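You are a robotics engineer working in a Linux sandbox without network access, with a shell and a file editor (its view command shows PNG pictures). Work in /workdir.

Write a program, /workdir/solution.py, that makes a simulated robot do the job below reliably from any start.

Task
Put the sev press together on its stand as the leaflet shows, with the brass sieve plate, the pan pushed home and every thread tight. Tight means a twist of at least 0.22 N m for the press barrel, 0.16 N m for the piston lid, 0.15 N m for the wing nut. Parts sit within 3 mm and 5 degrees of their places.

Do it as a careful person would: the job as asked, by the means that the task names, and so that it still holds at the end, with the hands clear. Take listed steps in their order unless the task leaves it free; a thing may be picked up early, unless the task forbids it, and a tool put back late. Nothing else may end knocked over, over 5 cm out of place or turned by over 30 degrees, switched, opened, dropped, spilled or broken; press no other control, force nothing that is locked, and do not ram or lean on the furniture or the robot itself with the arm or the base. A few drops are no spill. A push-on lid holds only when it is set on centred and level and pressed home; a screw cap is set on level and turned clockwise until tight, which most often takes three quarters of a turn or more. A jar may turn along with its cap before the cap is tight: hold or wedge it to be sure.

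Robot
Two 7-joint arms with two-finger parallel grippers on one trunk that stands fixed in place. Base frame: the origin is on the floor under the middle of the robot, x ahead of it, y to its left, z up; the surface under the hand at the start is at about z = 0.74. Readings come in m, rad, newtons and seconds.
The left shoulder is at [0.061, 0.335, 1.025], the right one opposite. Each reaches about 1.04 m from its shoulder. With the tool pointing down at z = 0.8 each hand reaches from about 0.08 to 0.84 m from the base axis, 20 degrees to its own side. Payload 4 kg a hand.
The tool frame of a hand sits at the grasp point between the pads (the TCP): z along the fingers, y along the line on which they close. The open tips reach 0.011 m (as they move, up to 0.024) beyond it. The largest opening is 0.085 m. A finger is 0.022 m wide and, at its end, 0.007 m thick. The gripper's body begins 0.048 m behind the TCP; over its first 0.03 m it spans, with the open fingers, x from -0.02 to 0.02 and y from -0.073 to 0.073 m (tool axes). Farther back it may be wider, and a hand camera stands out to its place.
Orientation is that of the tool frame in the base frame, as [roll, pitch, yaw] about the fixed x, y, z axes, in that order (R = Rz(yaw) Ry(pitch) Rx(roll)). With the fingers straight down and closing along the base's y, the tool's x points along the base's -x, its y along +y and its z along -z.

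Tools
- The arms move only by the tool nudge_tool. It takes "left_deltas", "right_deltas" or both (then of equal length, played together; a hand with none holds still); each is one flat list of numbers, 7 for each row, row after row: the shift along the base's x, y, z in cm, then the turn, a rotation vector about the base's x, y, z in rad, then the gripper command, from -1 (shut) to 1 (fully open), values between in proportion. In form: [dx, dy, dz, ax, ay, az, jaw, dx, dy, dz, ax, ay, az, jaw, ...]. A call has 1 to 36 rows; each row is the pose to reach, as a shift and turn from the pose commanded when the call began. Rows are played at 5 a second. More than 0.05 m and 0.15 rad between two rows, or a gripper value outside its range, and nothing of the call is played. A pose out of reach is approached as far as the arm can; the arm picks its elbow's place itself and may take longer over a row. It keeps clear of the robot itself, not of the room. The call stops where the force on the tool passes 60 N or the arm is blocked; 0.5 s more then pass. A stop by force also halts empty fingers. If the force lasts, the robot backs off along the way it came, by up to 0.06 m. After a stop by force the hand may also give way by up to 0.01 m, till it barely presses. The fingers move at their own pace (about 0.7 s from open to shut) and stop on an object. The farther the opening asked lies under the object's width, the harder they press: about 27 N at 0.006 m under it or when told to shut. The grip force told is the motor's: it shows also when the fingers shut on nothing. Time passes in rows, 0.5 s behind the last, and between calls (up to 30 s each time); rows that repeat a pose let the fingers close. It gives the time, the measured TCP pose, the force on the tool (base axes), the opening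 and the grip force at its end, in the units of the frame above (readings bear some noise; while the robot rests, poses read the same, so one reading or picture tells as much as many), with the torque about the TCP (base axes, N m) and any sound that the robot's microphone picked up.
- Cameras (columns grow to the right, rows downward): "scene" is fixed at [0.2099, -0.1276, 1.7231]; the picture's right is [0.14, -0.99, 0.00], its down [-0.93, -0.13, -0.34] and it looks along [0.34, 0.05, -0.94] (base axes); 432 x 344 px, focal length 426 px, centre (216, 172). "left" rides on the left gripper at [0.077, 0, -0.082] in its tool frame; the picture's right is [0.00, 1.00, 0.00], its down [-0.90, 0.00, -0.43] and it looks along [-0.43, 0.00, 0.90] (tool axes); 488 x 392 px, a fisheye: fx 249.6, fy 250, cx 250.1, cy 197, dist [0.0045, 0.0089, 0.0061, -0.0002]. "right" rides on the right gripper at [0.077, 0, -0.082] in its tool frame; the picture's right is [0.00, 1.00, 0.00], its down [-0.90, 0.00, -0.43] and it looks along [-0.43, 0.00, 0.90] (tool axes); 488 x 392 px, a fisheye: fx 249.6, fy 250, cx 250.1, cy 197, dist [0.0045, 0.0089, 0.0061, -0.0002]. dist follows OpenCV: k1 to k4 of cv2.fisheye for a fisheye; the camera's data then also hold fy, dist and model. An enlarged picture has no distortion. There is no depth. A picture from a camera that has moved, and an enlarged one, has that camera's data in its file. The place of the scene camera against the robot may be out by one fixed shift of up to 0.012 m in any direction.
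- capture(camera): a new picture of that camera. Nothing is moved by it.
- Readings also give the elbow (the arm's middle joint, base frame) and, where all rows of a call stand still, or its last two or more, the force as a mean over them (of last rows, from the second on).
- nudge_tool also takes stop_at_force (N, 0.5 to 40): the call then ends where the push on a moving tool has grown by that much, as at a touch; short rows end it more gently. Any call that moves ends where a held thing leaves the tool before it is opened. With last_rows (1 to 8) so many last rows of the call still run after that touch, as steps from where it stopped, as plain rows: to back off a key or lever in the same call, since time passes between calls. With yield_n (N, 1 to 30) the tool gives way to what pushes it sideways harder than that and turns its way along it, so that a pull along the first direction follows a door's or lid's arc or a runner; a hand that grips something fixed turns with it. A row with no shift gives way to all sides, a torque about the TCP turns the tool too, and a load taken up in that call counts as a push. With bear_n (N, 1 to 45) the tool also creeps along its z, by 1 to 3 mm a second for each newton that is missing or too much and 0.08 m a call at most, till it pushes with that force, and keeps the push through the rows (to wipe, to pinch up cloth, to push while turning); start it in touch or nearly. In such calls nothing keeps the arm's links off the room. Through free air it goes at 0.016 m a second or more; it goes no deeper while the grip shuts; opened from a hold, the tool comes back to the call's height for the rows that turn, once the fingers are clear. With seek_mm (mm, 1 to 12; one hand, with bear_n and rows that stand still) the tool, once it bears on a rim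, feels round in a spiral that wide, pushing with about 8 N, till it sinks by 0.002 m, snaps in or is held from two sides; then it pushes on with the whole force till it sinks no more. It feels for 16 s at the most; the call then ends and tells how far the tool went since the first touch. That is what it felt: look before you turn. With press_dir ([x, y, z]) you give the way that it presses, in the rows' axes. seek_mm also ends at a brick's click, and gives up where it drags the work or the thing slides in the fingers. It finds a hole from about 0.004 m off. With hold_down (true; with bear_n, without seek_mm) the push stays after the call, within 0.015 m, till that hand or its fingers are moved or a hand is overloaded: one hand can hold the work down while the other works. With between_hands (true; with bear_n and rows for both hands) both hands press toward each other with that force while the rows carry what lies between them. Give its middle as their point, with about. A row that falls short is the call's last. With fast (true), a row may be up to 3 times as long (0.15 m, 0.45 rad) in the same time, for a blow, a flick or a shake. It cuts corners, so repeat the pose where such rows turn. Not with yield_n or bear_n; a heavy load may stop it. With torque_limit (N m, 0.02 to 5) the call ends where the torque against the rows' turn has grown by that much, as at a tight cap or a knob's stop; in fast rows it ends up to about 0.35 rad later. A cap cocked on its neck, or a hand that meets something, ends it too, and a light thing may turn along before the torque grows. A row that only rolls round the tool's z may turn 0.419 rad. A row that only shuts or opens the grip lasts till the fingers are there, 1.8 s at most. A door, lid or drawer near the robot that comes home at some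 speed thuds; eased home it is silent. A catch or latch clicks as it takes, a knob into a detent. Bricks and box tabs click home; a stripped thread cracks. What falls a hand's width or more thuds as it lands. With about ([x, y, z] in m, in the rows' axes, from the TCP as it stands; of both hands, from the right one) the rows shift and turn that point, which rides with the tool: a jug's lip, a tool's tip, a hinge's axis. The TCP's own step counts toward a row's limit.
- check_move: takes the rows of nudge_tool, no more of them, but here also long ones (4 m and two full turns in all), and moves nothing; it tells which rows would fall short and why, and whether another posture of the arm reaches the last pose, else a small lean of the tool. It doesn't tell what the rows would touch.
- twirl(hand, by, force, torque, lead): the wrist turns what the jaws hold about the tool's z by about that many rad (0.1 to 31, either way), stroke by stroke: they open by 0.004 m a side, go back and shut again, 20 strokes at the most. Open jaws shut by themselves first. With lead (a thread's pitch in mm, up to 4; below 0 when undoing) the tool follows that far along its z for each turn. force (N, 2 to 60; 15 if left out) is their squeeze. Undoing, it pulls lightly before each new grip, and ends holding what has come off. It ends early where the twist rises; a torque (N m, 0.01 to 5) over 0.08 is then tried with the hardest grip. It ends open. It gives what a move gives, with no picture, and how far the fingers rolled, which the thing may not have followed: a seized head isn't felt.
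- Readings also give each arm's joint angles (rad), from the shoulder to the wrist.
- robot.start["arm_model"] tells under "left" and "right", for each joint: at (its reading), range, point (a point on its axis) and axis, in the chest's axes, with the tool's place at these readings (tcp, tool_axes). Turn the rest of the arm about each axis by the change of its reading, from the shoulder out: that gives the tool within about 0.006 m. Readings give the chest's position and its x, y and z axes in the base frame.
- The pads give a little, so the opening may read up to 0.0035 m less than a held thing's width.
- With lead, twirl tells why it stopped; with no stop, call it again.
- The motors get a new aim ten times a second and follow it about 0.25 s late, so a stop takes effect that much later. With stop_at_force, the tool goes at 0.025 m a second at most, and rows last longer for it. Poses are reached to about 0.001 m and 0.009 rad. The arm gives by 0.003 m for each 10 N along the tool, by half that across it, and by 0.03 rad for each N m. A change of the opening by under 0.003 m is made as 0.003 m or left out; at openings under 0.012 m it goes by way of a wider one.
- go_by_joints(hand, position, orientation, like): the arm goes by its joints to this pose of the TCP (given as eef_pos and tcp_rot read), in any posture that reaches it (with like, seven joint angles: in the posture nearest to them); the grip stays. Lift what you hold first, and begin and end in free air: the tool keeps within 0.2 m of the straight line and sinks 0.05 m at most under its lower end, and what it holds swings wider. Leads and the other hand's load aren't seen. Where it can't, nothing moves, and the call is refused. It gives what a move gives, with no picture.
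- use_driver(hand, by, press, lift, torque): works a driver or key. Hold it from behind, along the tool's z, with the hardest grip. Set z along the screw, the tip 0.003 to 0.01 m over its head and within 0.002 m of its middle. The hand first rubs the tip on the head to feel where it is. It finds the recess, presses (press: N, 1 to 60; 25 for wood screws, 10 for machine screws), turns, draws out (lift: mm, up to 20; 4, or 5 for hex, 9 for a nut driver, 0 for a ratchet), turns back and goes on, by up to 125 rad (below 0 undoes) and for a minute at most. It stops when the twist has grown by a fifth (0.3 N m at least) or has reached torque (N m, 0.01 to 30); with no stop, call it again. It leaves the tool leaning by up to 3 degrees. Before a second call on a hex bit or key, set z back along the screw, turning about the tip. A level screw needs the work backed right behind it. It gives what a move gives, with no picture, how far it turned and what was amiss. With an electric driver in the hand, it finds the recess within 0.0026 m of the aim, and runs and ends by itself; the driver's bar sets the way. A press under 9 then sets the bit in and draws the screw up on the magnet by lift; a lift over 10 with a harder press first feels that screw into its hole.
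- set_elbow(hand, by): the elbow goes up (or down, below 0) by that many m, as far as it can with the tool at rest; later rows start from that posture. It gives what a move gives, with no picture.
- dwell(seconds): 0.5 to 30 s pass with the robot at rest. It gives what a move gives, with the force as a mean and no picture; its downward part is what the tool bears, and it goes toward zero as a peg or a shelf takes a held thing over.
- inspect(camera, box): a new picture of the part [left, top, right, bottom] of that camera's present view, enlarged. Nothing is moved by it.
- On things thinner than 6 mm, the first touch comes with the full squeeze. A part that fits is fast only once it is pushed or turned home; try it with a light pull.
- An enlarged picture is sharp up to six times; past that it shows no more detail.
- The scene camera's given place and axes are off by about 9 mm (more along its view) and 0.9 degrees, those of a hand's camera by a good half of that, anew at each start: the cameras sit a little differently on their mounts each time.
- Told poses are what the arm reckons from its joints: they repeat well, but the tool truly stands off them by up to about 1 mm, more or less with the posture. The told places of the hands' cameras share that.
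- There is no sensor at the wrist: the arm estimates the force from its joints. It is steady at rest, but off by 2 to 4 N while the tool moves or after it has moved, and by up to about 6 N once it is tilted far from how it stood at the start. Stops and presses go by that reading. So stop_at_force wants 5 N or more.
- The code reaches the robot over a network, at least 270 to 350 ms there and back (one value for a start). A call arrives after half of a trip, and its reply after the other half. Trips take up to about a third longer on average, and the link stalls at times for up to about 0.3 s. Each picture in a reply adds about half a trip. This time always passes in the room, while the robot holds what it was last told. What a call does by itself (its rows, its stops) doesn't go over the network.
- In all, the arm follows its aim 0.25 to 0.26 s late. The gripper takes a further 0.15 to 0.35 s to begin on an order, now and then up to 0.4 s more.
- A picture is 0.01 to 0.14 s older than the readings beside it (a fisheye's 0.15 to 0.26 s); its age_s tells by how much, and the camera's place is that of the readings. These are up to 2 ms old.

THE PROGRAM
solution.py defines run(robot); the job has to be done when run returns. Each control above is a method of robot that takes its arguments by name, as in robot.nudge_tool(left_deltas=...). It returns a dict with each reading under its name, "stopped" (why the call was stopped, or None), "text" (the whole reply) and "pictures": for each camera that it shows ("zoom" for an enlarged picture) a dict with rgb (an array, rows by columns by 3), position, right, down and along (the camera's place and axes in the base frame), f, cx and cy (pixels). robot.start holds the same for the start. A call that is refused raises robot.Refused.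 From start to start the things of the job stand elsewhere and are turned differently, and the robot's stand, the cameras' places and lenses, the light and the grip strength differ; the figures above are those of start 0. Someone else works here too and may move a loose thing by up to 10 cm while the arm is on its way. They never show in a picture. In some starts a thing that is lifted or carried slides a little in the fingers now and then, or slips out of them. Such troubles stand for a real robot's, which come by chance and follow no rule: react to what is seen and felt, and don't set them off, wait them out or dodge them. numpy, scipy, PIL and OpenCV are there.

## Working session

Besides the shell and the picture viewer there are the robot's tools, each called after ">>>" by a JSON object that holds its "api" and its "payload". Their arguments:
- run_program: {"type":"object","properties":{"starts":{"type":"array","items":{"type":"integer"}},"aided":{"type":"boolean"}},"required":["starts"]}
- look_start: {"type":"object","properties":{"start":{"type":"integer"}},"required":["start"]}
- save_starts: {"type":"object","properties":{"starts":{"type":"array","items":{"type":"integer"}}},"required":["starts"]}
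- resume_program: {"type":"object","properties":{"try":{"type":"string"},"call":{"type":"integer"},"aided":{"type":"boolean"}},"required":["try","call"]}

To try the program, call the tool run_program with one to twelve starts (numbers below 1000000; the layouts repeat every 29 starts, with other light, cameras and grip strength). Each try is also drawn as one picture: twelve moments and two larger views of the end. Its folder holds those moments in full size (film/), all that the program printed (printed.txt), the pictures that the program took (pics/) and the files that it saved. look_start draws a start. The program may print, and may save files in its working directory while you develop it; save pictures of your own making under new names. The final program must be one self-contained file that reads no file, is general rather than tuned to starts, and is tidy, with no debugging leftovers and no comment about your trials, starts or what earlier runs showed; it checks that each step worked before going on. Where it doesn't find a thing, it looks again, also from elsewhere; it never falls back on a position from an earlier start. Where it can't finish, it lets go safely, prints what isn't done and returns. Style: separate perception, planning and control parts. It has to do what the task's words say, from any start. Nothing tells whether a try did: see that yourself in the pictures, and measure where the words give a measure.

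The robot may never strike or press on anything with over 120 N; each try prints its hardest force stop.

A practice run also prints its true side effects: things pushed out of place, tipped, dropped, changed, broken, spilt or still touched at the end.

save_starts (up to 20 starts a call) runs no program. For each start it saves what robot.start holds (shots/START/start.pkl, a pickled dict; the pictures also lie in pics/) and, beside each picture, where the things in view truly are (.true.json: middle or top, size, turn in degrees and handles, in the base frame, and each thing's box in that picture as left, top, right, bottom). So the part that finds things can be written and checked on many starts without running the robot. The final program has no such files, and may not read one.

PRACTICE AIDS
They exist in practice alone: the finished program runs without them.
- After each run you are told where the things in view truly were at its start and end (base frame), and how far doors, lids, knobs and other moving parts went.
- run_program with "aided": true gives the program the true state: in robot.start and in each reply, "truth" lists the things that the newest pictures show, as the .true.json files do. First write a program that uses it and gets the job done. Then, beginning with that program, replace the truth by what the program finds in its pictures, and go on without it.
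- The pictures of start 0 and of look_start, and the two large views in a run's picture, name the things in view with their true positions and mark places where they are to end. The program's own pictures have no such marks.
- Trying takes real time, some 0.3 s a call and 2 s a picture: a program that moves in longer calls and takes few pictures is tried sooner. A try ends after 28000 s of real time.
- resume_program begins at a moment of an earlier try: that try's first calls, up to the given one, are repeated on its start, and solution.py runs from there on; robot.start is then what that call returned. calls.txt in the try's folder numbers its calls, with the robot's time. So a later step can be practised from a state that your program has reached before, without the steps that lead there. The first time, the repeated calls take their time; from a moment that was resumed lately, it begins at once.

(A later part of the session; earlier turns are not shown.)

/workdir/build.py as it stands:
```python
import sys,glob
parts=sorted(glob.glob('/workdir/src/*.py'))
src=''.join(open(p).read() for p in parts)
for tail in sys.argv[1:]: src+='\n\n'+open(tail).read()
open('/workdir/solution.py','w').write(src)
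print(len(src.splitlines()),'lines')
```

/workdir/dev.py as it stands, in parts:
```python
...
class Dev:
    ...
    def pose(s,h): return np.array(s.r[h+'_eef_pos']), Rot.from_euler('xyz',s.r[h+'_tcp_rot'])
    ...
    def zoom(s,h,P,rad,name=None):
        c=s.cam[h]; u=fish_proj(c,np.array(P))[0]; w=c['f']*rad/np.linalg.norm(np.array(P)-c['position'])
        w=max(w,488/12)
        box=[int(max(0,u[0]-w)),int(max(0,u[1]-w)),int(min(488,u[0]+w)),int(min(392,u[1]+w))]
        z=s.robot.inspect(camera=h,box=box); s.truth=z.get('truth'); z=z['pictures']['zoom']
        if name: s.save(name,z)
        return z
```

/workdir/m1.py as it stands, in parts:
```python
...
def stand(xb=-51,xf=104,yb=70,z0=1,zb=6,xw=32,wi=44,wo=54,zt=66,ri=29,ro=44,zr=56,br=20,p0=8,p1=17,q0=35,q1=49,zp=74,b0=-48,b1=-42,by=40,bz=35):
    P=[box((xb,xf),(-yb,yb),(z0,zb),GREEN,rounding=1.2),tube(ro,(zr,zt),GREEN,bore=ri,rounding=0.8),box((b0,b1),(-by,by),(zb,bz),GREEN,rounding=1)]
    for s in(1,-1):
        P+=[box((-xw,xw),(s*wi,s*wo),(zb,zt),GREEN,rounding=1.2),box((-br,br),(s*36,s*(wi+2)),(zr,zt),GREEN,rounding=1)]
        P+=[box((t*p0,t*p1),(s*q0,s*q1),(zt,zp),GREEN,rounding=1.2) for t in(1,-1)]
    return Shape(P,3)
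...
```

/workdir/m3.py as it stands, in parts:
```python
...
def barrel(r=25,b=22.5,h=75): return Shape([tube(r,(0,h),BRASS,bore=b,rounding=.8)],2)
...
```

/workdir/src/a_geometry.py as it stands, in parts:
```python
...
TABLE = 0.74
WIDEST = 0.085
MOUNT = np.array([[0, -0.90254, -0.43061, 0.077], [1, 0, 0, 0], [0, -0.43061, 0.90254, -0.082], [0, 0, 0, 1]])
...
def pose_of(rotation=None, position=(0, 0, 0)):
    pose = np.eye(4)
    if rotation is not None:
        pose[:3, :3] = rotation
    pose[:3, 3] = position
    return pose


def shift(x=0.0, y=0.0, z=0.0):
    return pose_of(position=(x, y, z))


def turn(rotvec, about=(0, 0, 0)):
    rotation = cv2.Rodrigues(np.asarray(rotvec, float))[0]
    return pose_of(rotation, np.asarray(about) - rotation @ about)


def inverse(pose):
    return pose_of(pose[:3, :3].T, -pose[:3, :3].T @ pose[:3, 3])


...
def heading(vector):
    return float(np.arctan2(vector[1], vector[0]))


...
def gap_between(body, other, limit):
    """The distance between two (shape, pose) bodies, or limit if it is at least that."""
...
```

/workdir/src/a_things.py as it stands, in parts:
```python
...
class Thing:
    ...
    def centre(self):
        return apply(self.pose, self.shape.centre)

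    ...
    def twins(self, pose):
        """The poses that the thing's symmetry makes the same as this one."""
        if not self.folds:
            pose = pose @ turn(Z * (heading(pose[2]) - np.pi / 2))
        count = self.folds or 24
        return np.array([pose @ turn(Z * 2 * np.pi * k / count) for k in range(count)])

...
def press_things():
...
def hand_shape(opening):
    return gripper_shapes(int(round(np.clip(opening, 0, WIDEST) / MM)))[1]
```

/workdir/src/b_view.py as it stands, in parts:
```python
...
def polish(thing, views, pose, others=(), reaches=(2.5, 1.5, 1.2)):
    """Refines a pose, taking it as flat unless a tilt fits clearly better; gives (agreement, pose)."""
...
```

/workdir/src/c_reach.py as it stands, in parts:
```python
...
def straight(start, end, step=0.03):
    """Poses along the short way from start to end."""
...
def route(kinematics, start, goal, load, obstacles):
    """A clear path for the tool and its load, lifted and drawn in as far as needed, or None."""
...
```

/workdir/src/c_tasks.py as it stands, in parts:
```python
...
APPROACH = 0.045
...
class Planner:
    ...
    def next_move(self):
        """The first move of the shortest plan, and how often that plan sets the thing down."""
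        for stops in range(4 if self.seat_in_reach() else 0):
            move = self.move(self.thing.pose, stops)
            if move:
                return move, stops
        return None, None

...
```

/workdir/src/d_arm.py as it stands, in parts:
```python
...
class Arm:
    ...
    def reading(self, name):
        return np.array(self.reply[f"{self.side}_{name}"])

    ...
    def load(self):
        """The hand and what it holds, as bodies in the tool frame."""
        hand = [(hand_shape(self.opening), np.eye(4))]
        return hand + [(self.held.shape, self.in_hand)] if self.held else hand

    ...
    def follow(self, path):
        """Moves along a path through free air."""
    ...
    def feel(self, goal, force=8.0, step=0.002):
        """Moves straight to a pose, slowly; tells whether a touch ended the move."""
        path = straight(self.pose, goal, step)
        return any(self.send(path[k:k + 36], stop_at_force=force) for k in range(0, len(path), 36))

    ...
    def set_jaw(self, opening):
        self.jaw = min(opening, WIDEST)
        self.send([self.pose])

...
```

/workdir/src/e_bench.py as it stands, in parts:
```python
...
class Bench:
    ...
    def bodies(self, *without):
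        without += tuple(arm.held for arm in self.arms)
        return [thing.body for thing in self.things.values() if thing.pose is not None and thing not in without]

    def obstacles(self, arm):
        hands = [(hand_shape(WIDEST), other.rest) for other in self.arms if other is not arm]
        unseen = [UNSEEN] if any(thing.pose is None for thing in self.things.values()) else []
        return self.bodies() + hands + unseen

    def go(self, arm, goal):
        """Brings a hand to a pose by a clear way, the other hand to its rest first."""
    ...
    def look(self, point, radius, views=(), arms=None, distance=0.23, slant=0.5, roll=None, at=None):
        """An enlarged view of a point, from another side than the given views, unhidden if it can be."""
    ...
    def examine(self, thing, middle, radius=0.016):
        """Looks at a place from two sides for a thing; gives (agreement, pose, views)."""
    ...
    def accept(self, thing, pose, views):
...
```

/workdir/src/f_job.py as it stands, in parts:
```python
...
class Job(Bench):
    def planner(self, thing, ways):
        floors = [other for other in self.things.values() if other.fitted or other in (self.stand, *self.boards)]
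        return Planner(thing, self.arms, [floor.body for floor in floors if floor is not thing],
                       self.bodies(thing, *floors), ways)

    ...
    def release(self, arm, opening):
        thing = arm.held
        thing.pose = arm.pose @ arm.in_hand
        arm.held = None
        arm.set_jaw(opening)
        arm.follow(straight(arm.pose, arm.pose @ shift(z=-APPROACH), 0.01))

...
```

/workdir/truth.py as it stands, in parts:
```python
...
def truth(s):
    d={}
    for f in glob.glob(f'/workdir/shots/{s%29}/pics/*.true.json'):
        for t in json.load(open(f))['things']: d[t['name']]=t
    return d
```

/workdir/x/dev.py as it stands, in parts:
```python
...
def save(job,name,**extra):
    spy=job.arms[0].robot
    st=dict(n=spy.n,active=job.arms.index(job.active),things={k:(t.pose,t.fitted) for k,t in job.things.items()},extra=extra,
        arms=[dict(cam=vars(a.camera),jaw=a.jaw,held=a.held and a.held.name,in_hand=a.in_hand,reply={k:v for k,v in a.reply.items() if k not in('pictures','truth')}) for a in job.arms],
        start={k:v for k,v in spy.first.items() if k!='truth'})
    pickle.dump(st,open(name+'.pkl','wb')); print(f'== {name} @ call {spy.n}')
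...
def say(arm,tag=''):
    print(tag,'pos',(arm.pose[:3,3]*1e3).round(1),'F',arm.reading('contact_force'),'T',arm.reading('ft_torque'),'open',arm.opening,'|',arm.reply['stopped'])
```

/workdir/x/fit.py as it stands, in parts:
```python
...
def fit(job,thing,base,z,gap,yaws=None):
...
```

>>> {"api": "resume_program", "payload": {"try": "013_start0", "call": 147, "aided": true}}

```text
start 0: the program ran to its end; ended at 522 s after 59 calls; force stops 0; side effects: press barrel is still touched; picture: runs/014_start0/film.png
truly, at the start (base frame, m): press stand middle [0.583, -0.035, 0.777], turned -85.0 degrees; catch pan middle [0.666, 0.234, 0.771], turned -95.0 degrees; lugged cup middle [0.514, 0.175, 0.762], turned -169.0 degrees; brass sieve plate middle [0.603, 0.124, 0.759], turned -95.0 degrees; crank middle [0.507, -0.415, 0.759], turned -22.0 degrees; press barrel middle [0.593, -0.174, 0.775], turned 136.0 degrees; piston lid middle [0.672, -0.327, 0.779], turned -161.0 degrees; wing nut middle [0.605, -0.317, 0.757], turned -98.0 degrees; barrel board middle [0.602, -0.274, 0.748], turned -87.0 degrees; cup and plate board middle [0.619, 0.183, 0.749], turned -95.0 degrees; steel slot plate middle [0.678, 0.118, 0.759], turned -95.0 degrees
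truly, at the end (base frame, m): press stand middle [0.583, -0.035, 0.777], turned -85.0 degrees; catch pan middle [0.6, -0.032, 0.769], turned -85.0 degrees; lugged cup middle [0.61, -0.032, 0.808], turned -84.0 degrees; brass sieve plate middle [0.61, -0.032, 0.806], turned -107.0 degrees; crank middle [0.507, -0.415, 0.759], turned -22.0 degrees; press barrel middle [0.61, -0.032, 0.851], turned -77.0 degrees; piston lid middle [0.655, -0.341, 0.779], turned -141.0 degrees; wing nut middle [0.605, -0.315, 0.757], turned -98.0 degrees; steel slot plate middle [0.678, 0.118, 0.759], turned -95.0 degrees; cup and plate board middle [0.619, 0.183, 0.749], turned -95.0 degrees; press leaflet middle [0.873, -0.041, 0.873], turned -92.0 degrees; barrel board middle [0.602, -0.274, 0.748], turned -87.0 degrees
sieve plate hover 0.72 [-0.4  0.2  0.3]
opening 0.049 0.0494 [1.  0.9 2.6]
plate_ 0 a 0.52 0.51 inhand d [-0.89 -0.12  0.18] [ 0.1 -0.1 -0. ] base d [-0.4   0.66  0.04] err [ 1.02 -0.58  0.67] [-0.1  -0.12  0.  ]
plate_ 1 a 0.53 0.51 inhand d [-0.87 -0.13  0.15] [ 0.1 -0.1 -0. ] base d [-0.18  0.4   0.03] err [-0.32  0.13 -0.16] [-0.06 -0.1   0.  ]
plate_ 2 a 0.54 0.51 inhand d [-0.87 -0.13  0.17] [ 0.1 -0.1 -0. ] base d [0.   0.33 0.02] err [-0.17  0.06 -0.08] [-0.14  0.43 -0.  ]
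False
plate pos [610.  -32.2 842.2] F [0.  0.2 3.5] T [-0.25  0.07  0.  ] open 0.049 | None
[-0.0005  0.0005 -0.0032]
sieve plate 0.20143447914685939 [[ 0.0001  0.0006  1.    ]
 [-0.0004 -0.0005  0.0644]]
== platein @ call 170
barrel hover 0.5 [-0.4  1.5 -1.3]
opening 0.05 0.05 [-1.4  1.1  1.5]
barrel in hand 0.39 [0.5 0.2 0.9] [0.2 0.1 1.1]
set down False [-0.3 -0.8 -0.7]
after 0.43 [ 0.1 -0.2 -0.2] 1.0
barrel hover 0.47 [ 0.2  0.4 -1.1]
opening 0.0497 0.05 [-0.1  0.1  0. ]
barrel_ 0 a 0.29 0.41 inhand d [ 0.87 -0.34  0.69] [0.1 0.5 0.1] base d [ 0.38  0.16 -0.01] err [ 0.54 -0.48  0.26] [-0.35  0.29 -0.  ]
barrel_ 1 a 0.29 0.39 inhand d [ 0.87 -0.25  0.74] [0.  0.6 0. ] base d [0.67 0.37 0.02] err [-0.19  0.32  0.54] [ 0.26 -0.08  0.  ]
barrel_ 2 a 0.3 0.38 inhand d [ 0.92 -0.29  0.68] [0.  0.6 0. ] base d [0.51 0.46 0.02] err [-0.08 -0.21  0.01] [-0.21 -0.18  0.  ]
== barrelhover @ call 205
True
barrel pos [609.8 -32.5 873.2] F [ 0.9  1.  -1.1] T [-0.03 -0.01 -0.05] open 0.0497 | stopped in row 26 (right hand): the force on the tool changed by as much as was asked; the commanded pose now lies on the row's line, as far along as the tool got
[0.0003 0.0004 0.0051] 0], [0.0, 1.0, 0.0], [0.0, 0.0, 1.0]]
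stopped in row 26 (right hand): the force on the tool changed by as much as was asked; the commanded pose now lies on the row's line, as far along as the tool got
== barreldown @ call 206
```

View /workdir/runs/014_start0/film.png

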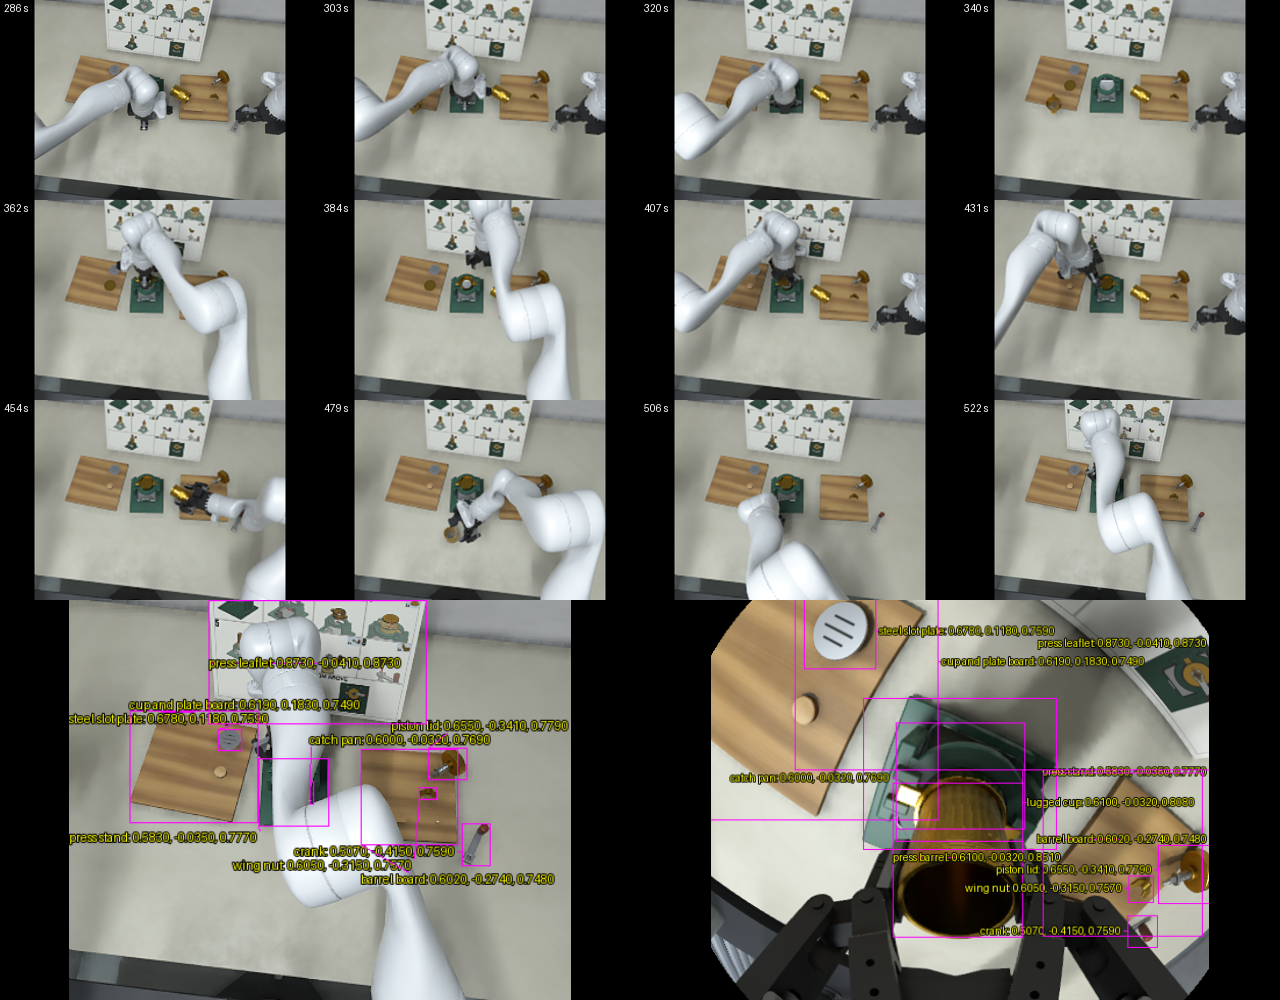

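```bash
cd /workdir; cat > mm.py <<'E'
import sys
from PIL import Image
cols=int(sys.argv[1]); w=int(sys.argv[2]); ims=[Image.open(f).convert('RGB') for f in sys.argv[3:]]
ims=[i.resize((w,int(i.height*w/i.width)),Image.LANCZOS) for i in ims]; H=max(i.height for i in ims)
im=Image.new('RGB',(w*min(cols,len(ims)),H*((len(ims)+cols-1)//cols)))
for k,i in enumerate(ims): im.paste(i,((k%cols)*w,(k//cols)*H))
im.save('/workdir/v/a.png')
E
cd runs/014_start0; python ../../mm.py 3 480 plate_2.png plate.png barrel_2.png; ls film | head -20
```

```text
00_286s.png
01_303s.png
02_320s.png
03_340s.png
04_362s.png
05_384s.png
06_407s.png
07_431s.png
08_454s.png
09_479s.png
10_506s.png
11_522s.png
```

View /workdir/v/a.png

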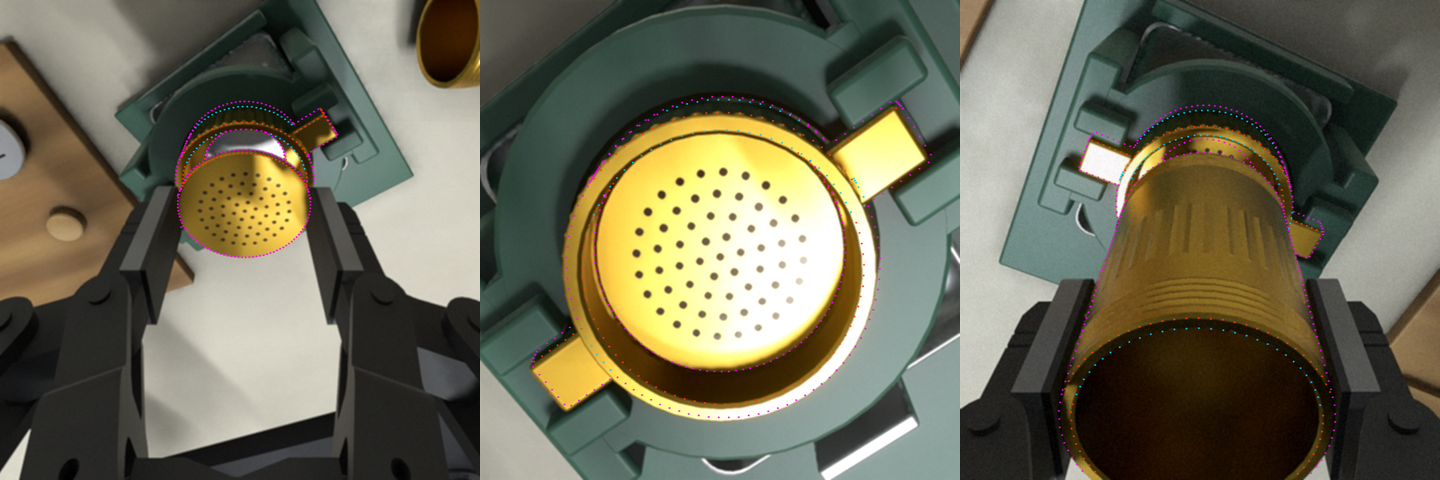

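```bash
cd /workdir; sed -n '170,185p' runs/014_start0/calls.txt | cut -c1-100; ls runs/014_start0/pics | head -40 | tr '\n' ' '; python - <<'E'
from lib import *
import json
st=pickle.load(open('runs/014_start0/platein.pkl','rb')); T={t.name:t for t in press_things()}
for k,(p,f) in st['things'].items(): T[k].pose=p
for f in sorted(glob.glob('runs/014_start0/pics/*zoom.json')):
    j=json.load(open(f)); P=pose_of(Rotation.from_matrix(np.column_stack([j[k] for k in('right','down','along')])).as_matrix(),j['position'])@inverse(MOUNT)
    print(f[-14:],P[:3,3].round(3),P[:3,2].round(2),P[:3,0].round(2),[round(gap_between((hand_shape(.072),P@shift(z=d)),T['lid'].body,.2),3) for d in(0,.045)])
E
cd runs/014_start0; python ../../mm.py 2 640 film/07_431s.png film/08_454s.png
```

```text
170 432.9 s inspect
171 438.8 s nudge_tool
172 440.0 s nudge_tool
173 444.5 s nudge_tool
174 446.5 s nudge_tool
175 448.2 s nudge_tool
176 448.6 s inspect
177 454.3 s nudge_tool
178 456.5 s nudge_tool
179 458.5 s nudge_tool
180 463.2 s nudge_tool
181 467.4 s nudge_tool
182 469.3 s nudge_tool
183 470.9 s set_elbow
184 471.2 s inspect
185 472.7 s nudge_tool
183_zoom.json 183_zoom.png 187_zoom.json 187_zoom.png 193_zoom.json 193_zoom.png 195_zoom.json 195_zoom.png 197_zoom.json 197_zoom.png 202_zoom.json 202_zoom.png 208_zoom.json 208_zoom.png 214_zoom.json 214_zoom.png 223_zoom.json 223_zoom.png 230_zoom.json 230_zoom.png 232_zoom.json 232_zoom.png 236_zoom.json 236_zoom.png 242_zoom.json 242_zoom.png 244_zoom.json 244_zoom.png 246_zoom.json 246_zoom.png /183_zoom.json [ 0.641 -0.101  0.925] [-0.01  0.01 -1.  ] [ 0.97  0.26 -0.  ] [0.126, 0.117]
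/187_zoom.json [0.602 0.123 0.822] [-0.  0. -1.] [ 0.94 -0.33 -0.  ] [0.2, 0.2]
/193_zoom.json [ 0.608 -0.032  0.853] [-0. -0. -1.] [ 0.87 -0.5  -0.  ] [0.146, 0.146]
/195_zoom.json [ 0.61  -0.033  0.854] [-0. -0. -1.] [ 0.87 -0.5  -0.  ] [0.144, 0.144]
/197_zoom.json [ 0.609 -0.033  0.854] [ 0.01 -0.   -1.  ] [ 0.87 -0.5   0.  ] [0.144, 0.144]
/202_zoom.json [ 0.591 -0.022  0.944] [-0. -0. -1.] [ 0.87 -0.5  -0.  ] [0.2, 0.165]
/208_zoom.json [0.588 0.004 0.926] [ 0.1  -0.17 -0.98] [-0.49  0.85 -0.2 ] [0.2, 0.2]
/214_zoom.json [ 0.573 -0.214  0.807] [ 0.37  0.73 -0.58] [-0.26 -0.51 -0.82] [0.032, 0.031]
/223_zoom.json [ 0.403 -0.004  0.812] [-0.29  0.5  -0.82] [-0.41  0.71  0.57] [0.2, 0.2]
/230_zoom.json [ 0.389 -0.074  0.893] [ 0.01 -0.   -1.  ] [-1.    0.01 -0.01] [0.2, 0.2]
/232_zoom.json [0.445 0.063 0.892] [-0.01 -0.   -1.  ] [-0.71  0.7   0.01] [0.2, 0.2]
/236_zoom.json [0.4   0.001 0.845] [ 0.   -0.01 -1.  ] [ 0.68  0.73 -0.  ] [0.2, 0.2]
/242_zoom.json [ 0.609 -0.032  0.893] [ 0.  0. -1.] [0.87 0.49 0.  ] [0.169, 0.16]
/244_zoom.json [ 0.611 -0.032  0.893] [-0.01 -0.01 -1.  ] [ 0.87  0.49 -0.01] [0.168, 0.159]
/246_zoom.json [ 0.61  -0.032  0.893] [-0.01 -0.   -1.  ] [ 0.87  0.49 -0.01] [0.168, 0.159]
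```

View /workdir/v/a.png

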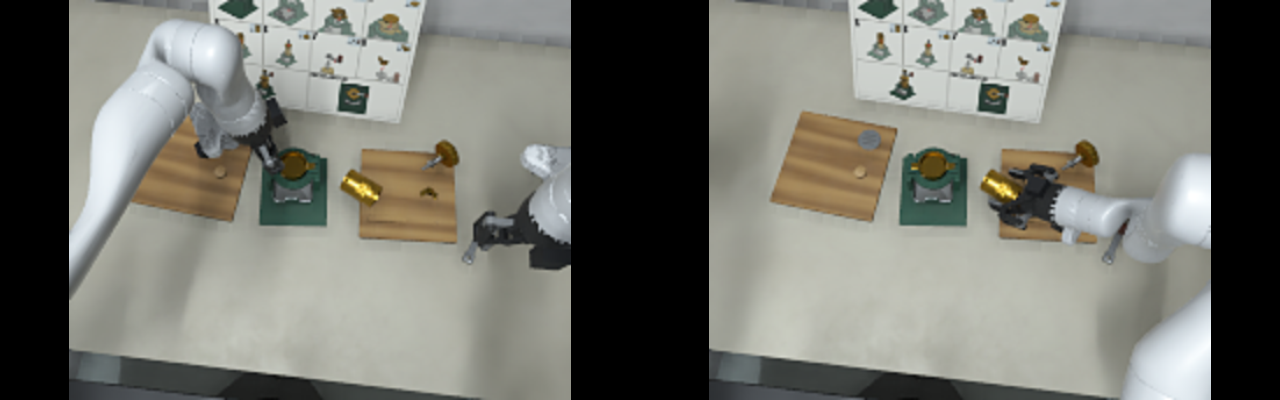

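```bash
cd /workdir; cat > x/e4.py <<'E'
def run(robot):
    job,ex=load(robot,'/workdir/runs/014_start0/platein.pkl')
    T=job.things; cup=T['cup']; barrel=T['barrel']; spy=job.arms[0].robot
    seat=cup.pose@shift(z=.011)
    move,stops=job.planner(barrel,[[shift(z=.025)@p,p] for p in barrel.twins(seat)]).next_move(); arm=move.arm
    def log(tag):
        spy.capture(camera='scene'); print(tag,[spy.truth[k]['centre'] for k in('piston lid','wing nut','barrel board')],arm.reading('contact_force'),round(gap_between((hand_shape(arm.opening),arm.pose),T['small board'].body,.1),4))
    tool=move.source@move.grasp.tool
    job.go(arm,tool@shift(z=-APPROACH)); arm.set_jaw(move.opening); log('hover')
    arm.feel(tool); log('at'); spy.inspect(camera='scene',box=[240,110,380,230])
    arm.set_jaw(0); log('shut'); arm.held, arm.in_hand = barrel, inverse(arm.pose) @ move.source
    arm.follow(straight(arm.pose, shift(z=0.03) @ arm.pose, 0.006)); log('lift')
    path=route(arm.kinematics,arm.pose,move.way[0]@inverse(arm.in_hand),arm.load,job.obstacles(arm))
    for k in range(0,min(len(path),18),6): arm.follow(path[k:k+6]); log(f'r{k}')
E
python build.py x/dev.py x/fit.py x/e4.py
```

```text
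1623 lines
```

>>> {"api": "resume_program", "payload": {"try": "014_start0", "call": 170, "aided": true}}

```text
start 0: the program ran to its end; ended at 469 s after 19 calls; force stops 0; side effects: press barrel is still touched; picture: runs/015_start0/film.png
truly, at the start (base frame, m): press stand middle [0.583, -0.035, 0.777], turned -85.0 degrees; catch pan middle [0.666, 0.234, 0.771], turned -95.0 degrees; lugged cup middle [0.514, 0.175, 0.762], turned -169.0 degrees; brass sieve plate middle [0.603, 0.124, 0.759], turned -95.0 degrees; crank middle [0.507, -0.415, 0.759], turned -22.0 degrees; press barrel middle [0.593, -0.174, 0.775], turned 136.0 degrees; piston lid middle [0.672, -0.327, 0.779], turned -161.0 degrees; wing nut middle [0.605, -0.317, 0.757], turned -98.0 degrees; barrel board middle [0.602, -0.274, 0.748], turned -87.0 degrees; cup and plate board middle [0.619, 0.183, 0.749], turned -95.0 degrees; steel slot plate middle [0.678, 0.118, 0.759], turned -95.0 degrees
truly, at the end (base frame, m): press stand middle [0.583, -0.035, 0.777], turned -85.0 degrees; catch pan middle [0.6, -0.032, 0.769], turned -85.0 degrees; lugged cup middle [0.61, -0.032, 0.808], turned -84.0 degrees; brass sieve plate middle [0.61, -0.032, 0.805], turned -107.0 degrees; crank middle [0.507, -0.415, 0.759], turned -22.0 degrees; press barrel middle [0.507, -0.097, 0.862], turned -165.0 degrees; piston lid middle [0.658, -0.338, 0.779], turned -141.0 degrees; barrel board middle [0.602, -0.274, 0.748], turned -87.0 degrees; steel slot plate middle [0.678, 0.118, 0.759], turned -95.0 degrees; cup and plate board middle [0.619, 0.183, 0.749], turned -95.0 degrees; press leaflet middle [0.873, -0.041, 0.873], turned -92.0 degrees
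hover [[0.672, -0.327, 0.779], [0.605, -0.317, 0.757], [0.602, -0.274, 0.748]] [0.  0.  1.4] 0.1
at [[0.672, -0.327, 0.779], [0.605, -0.317, 0.757], [0.602, -0.274, 0.748]] [-1.4 -0.3  1.2] 0.1
shut [[0.655, -0.341, 0.779], [0.605, -0.315, 0.757], [0.602, -0.274, 0.748]] [-1.3 -0.3  1. ] 0.1
lift [[0.658, -0.338, 0.779], [0.605, -0.315, 0.757], [0.602, -0.274, 0.748]] [-0.5 -1.  -1.8] 0.1
r0 [[0.658, -0.338, 0.779], [0.605, -0.315, 0.757], [0.602, -0.274, 0.748]] [ 1.  -0.5 -2.4] 0.1
r6 [[0.658, -0.338, 0.779], [0.605, -0.315, 0.757], [0.602, -0.274, 0.748]] [-0.5 -0.7 -1.2] 0.1
r12 [[0.658, -0.338, 0.779], [0.605, -0.315, 0.757], [0.602, -0.274, 0.748]] [-0.1  0.  -1.7] 0.1
```

```bash
cd /workdir; python - <<'E'
from lib import *
st=pickle.load(open('runs/014_start0/platein.pkl','rb')); T={t.name:t for t in press_things()}
for k,(p,f) in st['things'].items(): T[k].pose=p; print(k,T[k].centre.round(4),round(np.degrees(heading(p[:,0]))),p[2,2].round(2))
E
cd runs/015_start0; ls pics; python ../../mm.py 2 640 $(ls pics/*zoom.png | head -1)
```

```text
stand [ 0.5829 -0.0353  0.7786] -174 1.0
large board [0.6184 0.185  0.7428] -4 1.0
small board [0.6281 0.1719 0.7477] -5 1.0
leaflet [ 0.8544 -0.039   0.8696] -2 1.0
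pan [ 0.6008 -0.0334  0.7686] -174 1.0
cup [ 0.61   -0.0324  0.8084] 96 1.0
sieve plate [ 0.6106 -0.0318  0.8058] 94 1.0
slot plate [0.6786 0.1173 0.7596] -1 1.0
barrel [ 0.594  -0.1747  0.776 ] 153 0.0
crank [ 0.5067 -0.4152  0.7592] -22 1.0
lid [ 0.6724 -0.3268  0.7794] -141 0.0
wing nut [ 0.6051 -0.3172  0.7568] -98 -0.0
210_zoom.json
210_zoom.png
216_scene.json
216_scene.png
218_scene.json
218_scene.png
219_zoom.json
219_zoom.png
221_scene.json
221_scene.png
223_scene.json
223_scene.png
225_scene.json
225_scene.png
227_scene.json
227_scene.png
229_scene.json
229_scene.png
```

View /workdir/v/a.png

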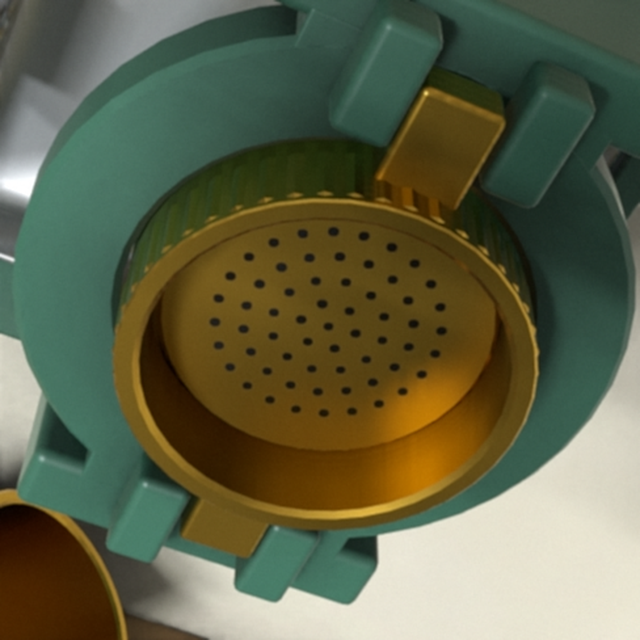

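```bash
cd /workdir; cat > x/e5.py <<'E'
def run(robot):
    job,ex=load(robot,'/workdir/runs/014_start0/barreldown.pkl'); arm=job.active; spy=arm.robot
    def log(tag):
        spy.capture(camera=arm.side); t=spy.truth['press barrel']; print(tag,t['centre'],t['yaw'],t['tilt'],'stand',spy.truth['press stand']['yaw'],'roll',arm.reading('joint angles')[6]); say(arm)
    log('0')
    for k in range(6):
        arm.reply=spy.twirl(hand=arm.side,by=3.14,force=20,torque=0.3,lead=2)
        if k==0: print(arm.reply['text'][:200], [k for k in arm.reply if not k.startswith(('left_','right_'))])
        print(arm.reply.get('fingers rolled'),arm.reply.get('strokes'),arm.reply.get('sound')); log(k+1)
E
python build.py x/dev.py x/fit.py x/e5.py
```

```text
1618 lines
```

>>> {"api": "resume_program", "payload": {"try": "014_start0", "call": 206, "aided": true}}

```text
start 0: the program ran to its end; ended at 636 s after 13 calls; force stops 0; side effects: none; picture: runs/016_start0/film.png
truly, at the start (base frame, m): press stand middle [0.583, -0.035, 0.777], turned -85.0 degrees; catch pan middle [0.666, 0.234, 0.771], turned -95.0 degrees; lugged cup middle [0.514, 0.175, 0.762], turned -169.0 degrees; brass sieve plate middle [0.603, 0.124, 0.759], turned -95.0 degrees; crank middle [0.507, -0.415, 0.759], turned -22.0 degrees; press barrel middle [0.593, -0.174, 0.775], turned 136.0 degrees; piston lid middle [0.672, -0.327, 0.779], turned -161.0 degrees; wing nut middle [0.605, -0.317, 0.757], turned -98.0 degrees; barrel board middle [0.602, -0.274, 0.748], turned -87.0 degrees; cup and plate board middle [0.619, 0.183, 0.749], turned -95.0 degrees; steel slot plate middle [0.678, 0.118, 0.759], turned -95.0 degrees
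truly, at the end (base frame, m): press stand middle [0.583, -0.035, 0.777], turned -85.0 degrees; catch pan middle [0.6, -0.032, 0.769], turned -85.0 degrees; lugged cup middle [0.61, -0.032, 0.808], turned -85.0 degrees; brass sieve plate middle [0.61, -0.032, 0.805], turned -108.0 degrees; crank middle [0.507, -0.415, 0.759], turned -22.0 degrees; press barrel middle [0.61, -0.032, 0.844], turned -71.0 degrees; piston lid middle [0.655, -0.341, 0.779], turned -141.0 degrees; wing nut middle [0.605, -0.315, 0.757], turned -98.0 degrees; steel slot plate middle [0.678, 0.118, 0.759], turned -95.0 degrees; cup and plate board middle [0.619, 0.183, 0.749], turned -95.0 degrees; press leaflet middle [0.873, -0.041, 0.873], turned -92.0 degrees; barrel board middle [0.602, -0.274, 0.748], turned -87.0 degrees
0 [0.611, -0.032, 0.851] -73.0 1 stand -85.0 roll 0.194
 pos [609.8 -32.5 873.2] F [ 0.9  1.  -1.1] T [-0.03 -0.01 -0.05] open 0.0497 | stopped in row 26 (right hand): the force on the tool changed by as much as was asked; the commanded pose now lies on the row's line, as far along as the tool got
clock: 531.9
left_eef_pos: [0.4192, 0.3797, 1.0596]
left_tcp_rot: [3.137, 0.002, 0.001]
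left_contact_force: [0.0, 1.3, 1.2]
left_mean force: [0.32, 1.42, 0.98]
left_ft_torque: [-0.37, 0.01, 0.1]
left_ ['stopped', 'text', 'clock', 'chest position', 'chest axes', 'fingers rolled', 'strokes', 'truth', 'pictures']
3.142 2 None
1 [0.61, -0.032, 0.849] 107.0 0 stand -85.0 roll -2.782
 pos [610.8 -31.6 872.6] F [0.9 1.  0.6] T [-0.16  0.07 -0.19] open 0.0742 | None
3.142 2 None
2 [0.61, -0.032, 0.848] -72.0 0 stand -85.0 roll -2.824
 pos [609.1 -32.4 871.8] F [ 0.3 -0.6  0. ] T [ 0.2   0.01 -0.08] open 0.0742 | None
3.142 2 None
3 [0.61, -0.033, 0.847] 108.0 0 stand -85.0 roll -2.831
 pos [611.  -32.2 870.8] F [0.3 0.6 0.8] T [ 0.06 -0.06 -0.2 ] open 0.0734 | None
3.142 2 None
4 [0.61, -0.032, 0.846] -71.0 0 stand -85.0 roll -2.834
 pos [609.1 -32.2 870.6] F [ 0.3  0.1 -1. ] T [0.06 0.01 0.01] open 0.0734 | None
3.142 2 None
5 [0.609, -0.032, 0.845] 109.0 0 stand -85.0 roll -2.838
 pos [610.4 -32.  869.7] F [0.2 0.6 0.3] T [ 0.01  0.01 -0.15] open 0.0734 | None
3.142 2 None
6 [0.61, -0.032, 0.844] -71.0 0 stand -85.0 roll -2.838
 pos [609.3 -32.3 868.6] F [ 1.2  0.9 -0.7] T [-0.04  0.03 -0.09] open 0.0734 | None
```

```bash
cd /workdir; cat > x/e5.py <<'E'
def run(robot):
    job,ex=load(robot,'/workdir/runs/014_start0/barreldown.pkl'); arm=job.active; spy=arm.robot
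    def log(tag):
        spy.capture(camera=arm.side); t=spy.truth['press barrel']; print(tag,t['centre'],t['yaw'],t['tilt'],'stand',spy.truth['press stand']['yaw'],'cup',spy.truth['lugged cup']['yaw'],'roll',arm.reading('joint angles')[6]); say(arm)
    for k,tq in enumerate((0.3,0.3,0.3,0.45,0.6,0.8,1.0)):
        arm.reply=spy.twirl(hand=arm.side,by=3.14,force=20,torque=tq,lead=2)
        print('tq',tq,arm.reply.get('fingers rolled'),arm.reply.get('strokes'),[ (k,v) for k,v in arm.reply.items() if not k.startswith(('left_','right_','chest')) and k not in('text','truth','pictures','stopped','fingers rolled','strokes')]); log(k+1)
E
python build.py x/dev.py x/fit.py x/e5.py; tail -2 runs/016_start0/calls.txt
```

```text
1616 lines
218 635.3 s twirl
219 635.7 s capture
```

>>> {"api": "resume_program", "payload": {"try": "016_start0", "call": 219, "aided": true}}

```text
start 0: the program ran to its end; ended at 766 s after 14 calls; force stops 0; side effects: none; picture: runs/017_start0/film.png
truly, at the start (base frame, m): press stand middle [0.583, -0.035, 0.777], turned -85.0 degrees; catch pan middle [0.666, 0.234, 0.771], turned -95.0 degrees; lugged cup middle [0.514, 0.175, 0.762], turned -169.0 degrees; brass sieve plate middle [0.603, 0.124, 0.759], turned -95.0 degrees; crank middle [0.507, -0.415, 0.759], turned -22.0 degrees; press barrel middle [0.593, -0.174, 0.775], turned 136.0 degrees; piston lid middle [0.672, -0.327, 0.779], turned -161.0 degrees; wing nut middle [0.605, -0.317, 0.757], turned -98.0 degrees; barrel board middle [0.602, -0.274, 0.748], turned -87.0 degrees; cup and plate board middle [0.619, 0.183, 0.749], turned -95.0 degrees; steel slot plate middle [0.678, 0.118, 0.759], turned -95.0 degrees
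truly, at the end (base frame, m): press stand middle [0.583, -0.035, 0.777], turned -85.0 degrees; catch pan middle [0.6, -0.032, 0.769], turned -85.0 degrees; lugged cup middle [0.61, -0.032, 0.808], turned -85.0 degrees; brass sieve plate middle [0.61, -0.032, 0.805], turned -109.0 degrees; crank middle [0.507, -0.415, 0.759], turned -22.0 degrees; press barrel middle [0.61, -0.032, 0.844], turned -89.0 degrees; piston lid middle [0.655, -0.341, 0.779], turned -141.0 degrees; wing nut middle [0.605, -0.315, 0.757], turned -98.0 degrees; steel slot plate middle [0.678, 0.118, 0.759], turned -95.0 degrees; cup and plate board middle [0.619, 0.183, 0.749], turned -95.0 degrees; press leaflet middle [0.873, -0.041, 0.873], turned -92.0 degrees; barrel board middle [0.602, -0.274, 0.748], turned -87.0 degrees
tq 0.3 0.035 2 [('clock', 658.1)]
1 [0.61, -0.032, 0.844] -80.0 0 stand -85.0 cup -84.0 roll -0.197
 pos [609.4 -32.4 868.8] F [ 0.5  1.3 -0.2] T [-0.06  0.04 -0.15] open 0.0742 | the twist at the wrist rose to the torque asked for
tq 0.3 0.035 2 [('clock', 672.2)]
2 [0.61, -0.032, 0.844] -80.0 0 stand -85.0 cup -84.0 roll -0.272
 pos [609.3 -32.1 868.7] F [ 1.2  1.3 -0.4] T [-0.07  0.22 -0.13] open 0.0745 | the twist at the wrist rose to the torque asked for
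tq 0.3 0.035 2 [('clock', 686.1)]
3 [0.61, -0.032, 0.844] -77.0 0 stand -85.0 cup -84.0 roll -0.377
 pos [609.8 -31.8 868.9] F [-0.5 -0.1  1. ] T [ 0.15 -0.13 -0.15] open 0.0745 | the twist at the wrist rose to the torque asked for
tq 0.45 0.192 2 [('clock', 700.5)]
4 [0.61, -0.032, 0.844] -85.0 0 stand -85.0 cup -84.0 roll -0.649
 pos [609.8 -32.  868.7] F [-0.4 -0.3  0.8] T [ 0.01  0.02 -0.11] open 0.0745 | the twist at the wrist rose to the torque asked for
tq 0.6 0.559 2 [('clock', 716.1)]
5 [0.61, -0.032, 0.844] -86.0 0 stand -85.0 cup -84.0 roll -1.389
 pos [609.5 -31.6 868.7] F [ 0.3 -0.2 -0.2] T [ 0.07  0.03 -0.14] open 0.0745 | the twist at the wrist rose to the torque asked for
tq 0.8 3.142 3 [('clock', 741.4)]
6 [0.61, -0.032, 0.844] -88.0 0 stand -85.0 cup -85.0 roll -1.372
 pos [609.7 -31.9 868.7] F [1.  1.5 0.2] T [-0.12  0.04 -0.16] open 0.0749 | None
tq 1.0 3.142 3 [('clock', 765.7)]
7 [0.61, -0.032, 0.844] -89.0 0 stand -85.0 cup -85.0 roll -1.363
 pos [609.1 -30.7 868.7] F [-0.3  1.3 -0.8] T [-0.1  -0.07 -0.1 ] open 0.0742 | None
```

```bash
cd /workdir; cat > x/e6.py <<'E'
def twirls(arm,name,torques,by=6.28,lead=2,force=20):
    spy=arm.robot
    for tq in torques:
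        arm.reply=spy.twirl(hand=arm.side,by=by,force=force,torque=tq,lead=lead)
        extra=[ (k,v) for k,v in arm.reply.items() if not k.startswith(('left_','right_','chest')) and k not in('text','truth','pictures','stopped','clock')]
        spy.capture(camera=arm.side); t=spy.truth[name]; print('tq',tq,extra,t['centre'],t['yaw'],t['tilt'],'barrel',spy.truth['press barrel']['yaw'],'lid',spy.truth['piston lid']['yaw']); say(arm)
def run(robot):
    job,ex=load(robot,'/workdir/runs/014_start0/barreldown.pkl'); arm=job.active; spy=arm.robot; spy.n=233; arm.reply=robot.twirl(hand=arm.side,by=0.1,torque=0.3,lead=2); spy.n+=1
    T=job.things; barrel=T['barrel']; lid=T['lid']; cup=T['cup']
    T['small board'].pose=shift(.602,-.274,TABLE)@turn(Z*np.radians(3)); T['large board'].pose[2,3]=TABLE
    job.release(arm,WIDEST); barrel.fitted=True; barrel.pose=cup.pose@shift(z=.0105)
    vs=[]
    for k in range(2): vs.append(job.look(barrel.centre,0.06,vs,at=barrel,slant=.6))
    a,p=polish(barrel,vs,barrel.pose,job.bodies(barrel)); print('barrel',a,(inverse(job.stand.pose)@p)[:3,2:].T)
    a,p,vs=job.examine(lid,lid.centre,0.03); print('lid',a); job.accept(lid,p,vs)
    arm,move=fit(job,lid,barrel,.0575,.03)
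    save(job,'lidhover')
    print(arm.feel(shift(z=-0.032)@arm.pose,6,.001)); say(arm,'lid'); print((arm.pose@arm.in_hand)[:3,3]-move.way[-1][:3,3])
    save(job,'liddown')
    twirls(arm,'piston lid',(0.3,)*4)
    save(job,'lidtight')
E
python build.py x/dev.py x/fit.py x/e6.py; tail -1 runs/017_start0/calls.txt
```

```text
1630 lines
233 766.0 s capture
```

>>> {"api": "resume_program", "payload": {"try": "017_start0", "call": 233, "aided": true}}

```text
start 0: the program ran to its end; ended at 1005 s after 56 calls; force stops 0; side effects: none; picture: runs/018_start0/film.png
truly, at the start (base frame, m): press stand middle [0.583, -0.035, 0.777], turned -85.0 degrees; catch pan middle [0.666, 0.234, 0.771], turned -95.0 degrees; lugged cup middle [0.514, 0.175, 0.762], turned -169.0 degrees; brass sieve plate middle [0.603, 0.124, 0.759], turned -95.0 degrees; crank middle [0.507, -0.415, 0.759], turned -22.0 degrees; press barrel middle [0.593, -0.174, 0.775], turned 136.0 degrees; piston lid middle [0.672, -0.327, 0.779], turned -161.0 degrees; wing nut middle [0.605, -0.317, 0.757], turned -98.0 degrees; barrel board middle [0.602, -0.274, 0.748], turned -87.0 degrees; cup and plate board middle [0.619, 0.183, 0.749], turned -95.0 degrees; steel slot plate middle [0.678, 0.118, 0.759], turned -95.0 degrees
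truly, at the end (base frame, m): press stand middle [0.583, -0.035, 0.777], turned -85.0 degrees; catch pan middle [0.6, -0.032, 0.769], turned -85.0 degrees; lugged cup middle [0.61, -0.034, 0.808], turned -84.0 degrees; brass sieve plate middle [0.61, -0.034, 0.805], turned -107.0 degrees; crank middle [0.507, -0.415, 0.759], turned -22.0 degrees; press barrel middle [0.61, -0.034, 0.844], turned -87.0 degrees; piston lid middle [0.61, -0.034, 0.904], turned -147.0 degrees; wing nut middle [0.605, -0.315, 0.757], turned -98.0 degrees; steel slot plate middle [0.678, 0.118, 0.759], turned -95.0 degrees; cup and plate board middle [0.619, 0.183, 0.749], turned -95.0 degrees; press leaflet middle [0.873, -0.041, 0.873], turned -92.0 degrees; barrel board middle [0.602, -0.274, 0.748], turned -87.0 degrees
barrel 0.4376209169905093 [[0.0012 0.0021 1.    ]
 [0.0004 0.0007 0.0664]]
lid 0.4559438340450195
lid hover 0.48 [ 0.1 -0.1  0.6]
opening 0.0587 0.0594 [-0.1  2.   0.4]
lid in hand 0.41 [-0.8 -0.2  1.5] [-0.1  1.2  0.7]
set down False [-0.3 -0.6 -0.9]
after 0.35 [-0.  -1.2 -0.1] 1.0
lid hover 0.46 [ 0.  -0.2 -0.7]
opening 0.0587 0.0594 [1.4 1.  0.1]
lid_ 0 a 0.4 0.27 inhand d [ 0.57 -0.13  0.44] [ 0.1 -0.  -0. ] base d [ 0.1  -0.11  0.17] err [-0.6   0.1   1.44] [-0.05 -0.04  0.  ]
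lid_ 1 a 0.4 0.25 inhand d [ 0.61 -0.15  0.41] [ 0.1 -0.  -0. ] base d [ 0.41 -0.19  0.11] err [ 0.84 -1.06  0.28] [-0.06 -0.01  0.  ]
lid_ 2 a 0.4 0.26 inhand d [ 0.59 -0.13  0.42] [ 0.1 -0.  -0. ] base d [-0.19 -0.26  0.19] err [-0.73 -0.19  0.11] [-0.02 -0.05  0.  ]
== lidhover @ call 280
True
lid pos [610.1 -33.2 903.3] F [ 0.6  1.  -2.3] T [-0.1   0.02 -0.09] open 0.0587 | stopped in row 31 (right hand): the force on the tool changed by as much as was asked; the commanded pose now lies on the row's line, as far along as the tool got
[ 0.0003 -0.0007  0.0057]
== liddown @ call 281
tq 0.3 [('fingers rolled', 6.283), ('strokes', 3)] [0.61, -0.033, 0.908] -147.0 0 barrel -88.0 lid -147.0
 pos [610.5 -33.2 901.2] F [0.6 0.3 0.4] T [ 0.05  0.02 -0.12] open 0.0734 | None
tq 0.3 [('fingers rolled', 6.283), ('strokes', 3)] [0.611, -0.033, 0.906] -146.0 0 barrel -88.0 lid -146.0
 pos [611.2 -33.1 900.2] F [-0.2  0.7 -0.1] T [-0.1   0.01 -0.26] open 0.0734 | None
tq 0.3 [('fingers rolled', 6.283), ('strokes', 3)] [0.61, -0.034, 0.904] -145.0 0 barrel -89.0 lid -145.0
 pos [610.  -34.  898.3] F [ 1.1  0.8 -0.3] T [ 0.05  0.09 -0.01] open 0.0734 | None
tq 0.3 [('fingers rolled', 0.035), ('strokes', 2)] [0.61, -0.034, 0.904] -147.0 0 barrel -87.0 lid -147.0
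 pos [609.9 -33.8 898.7] F [ 1.4 -0.3 -0.6] T [ 0.19  0.09 -0.13] open 0.0742 | the twist at the wrist rose to the torque asked for
== lidtight @ call 289
```

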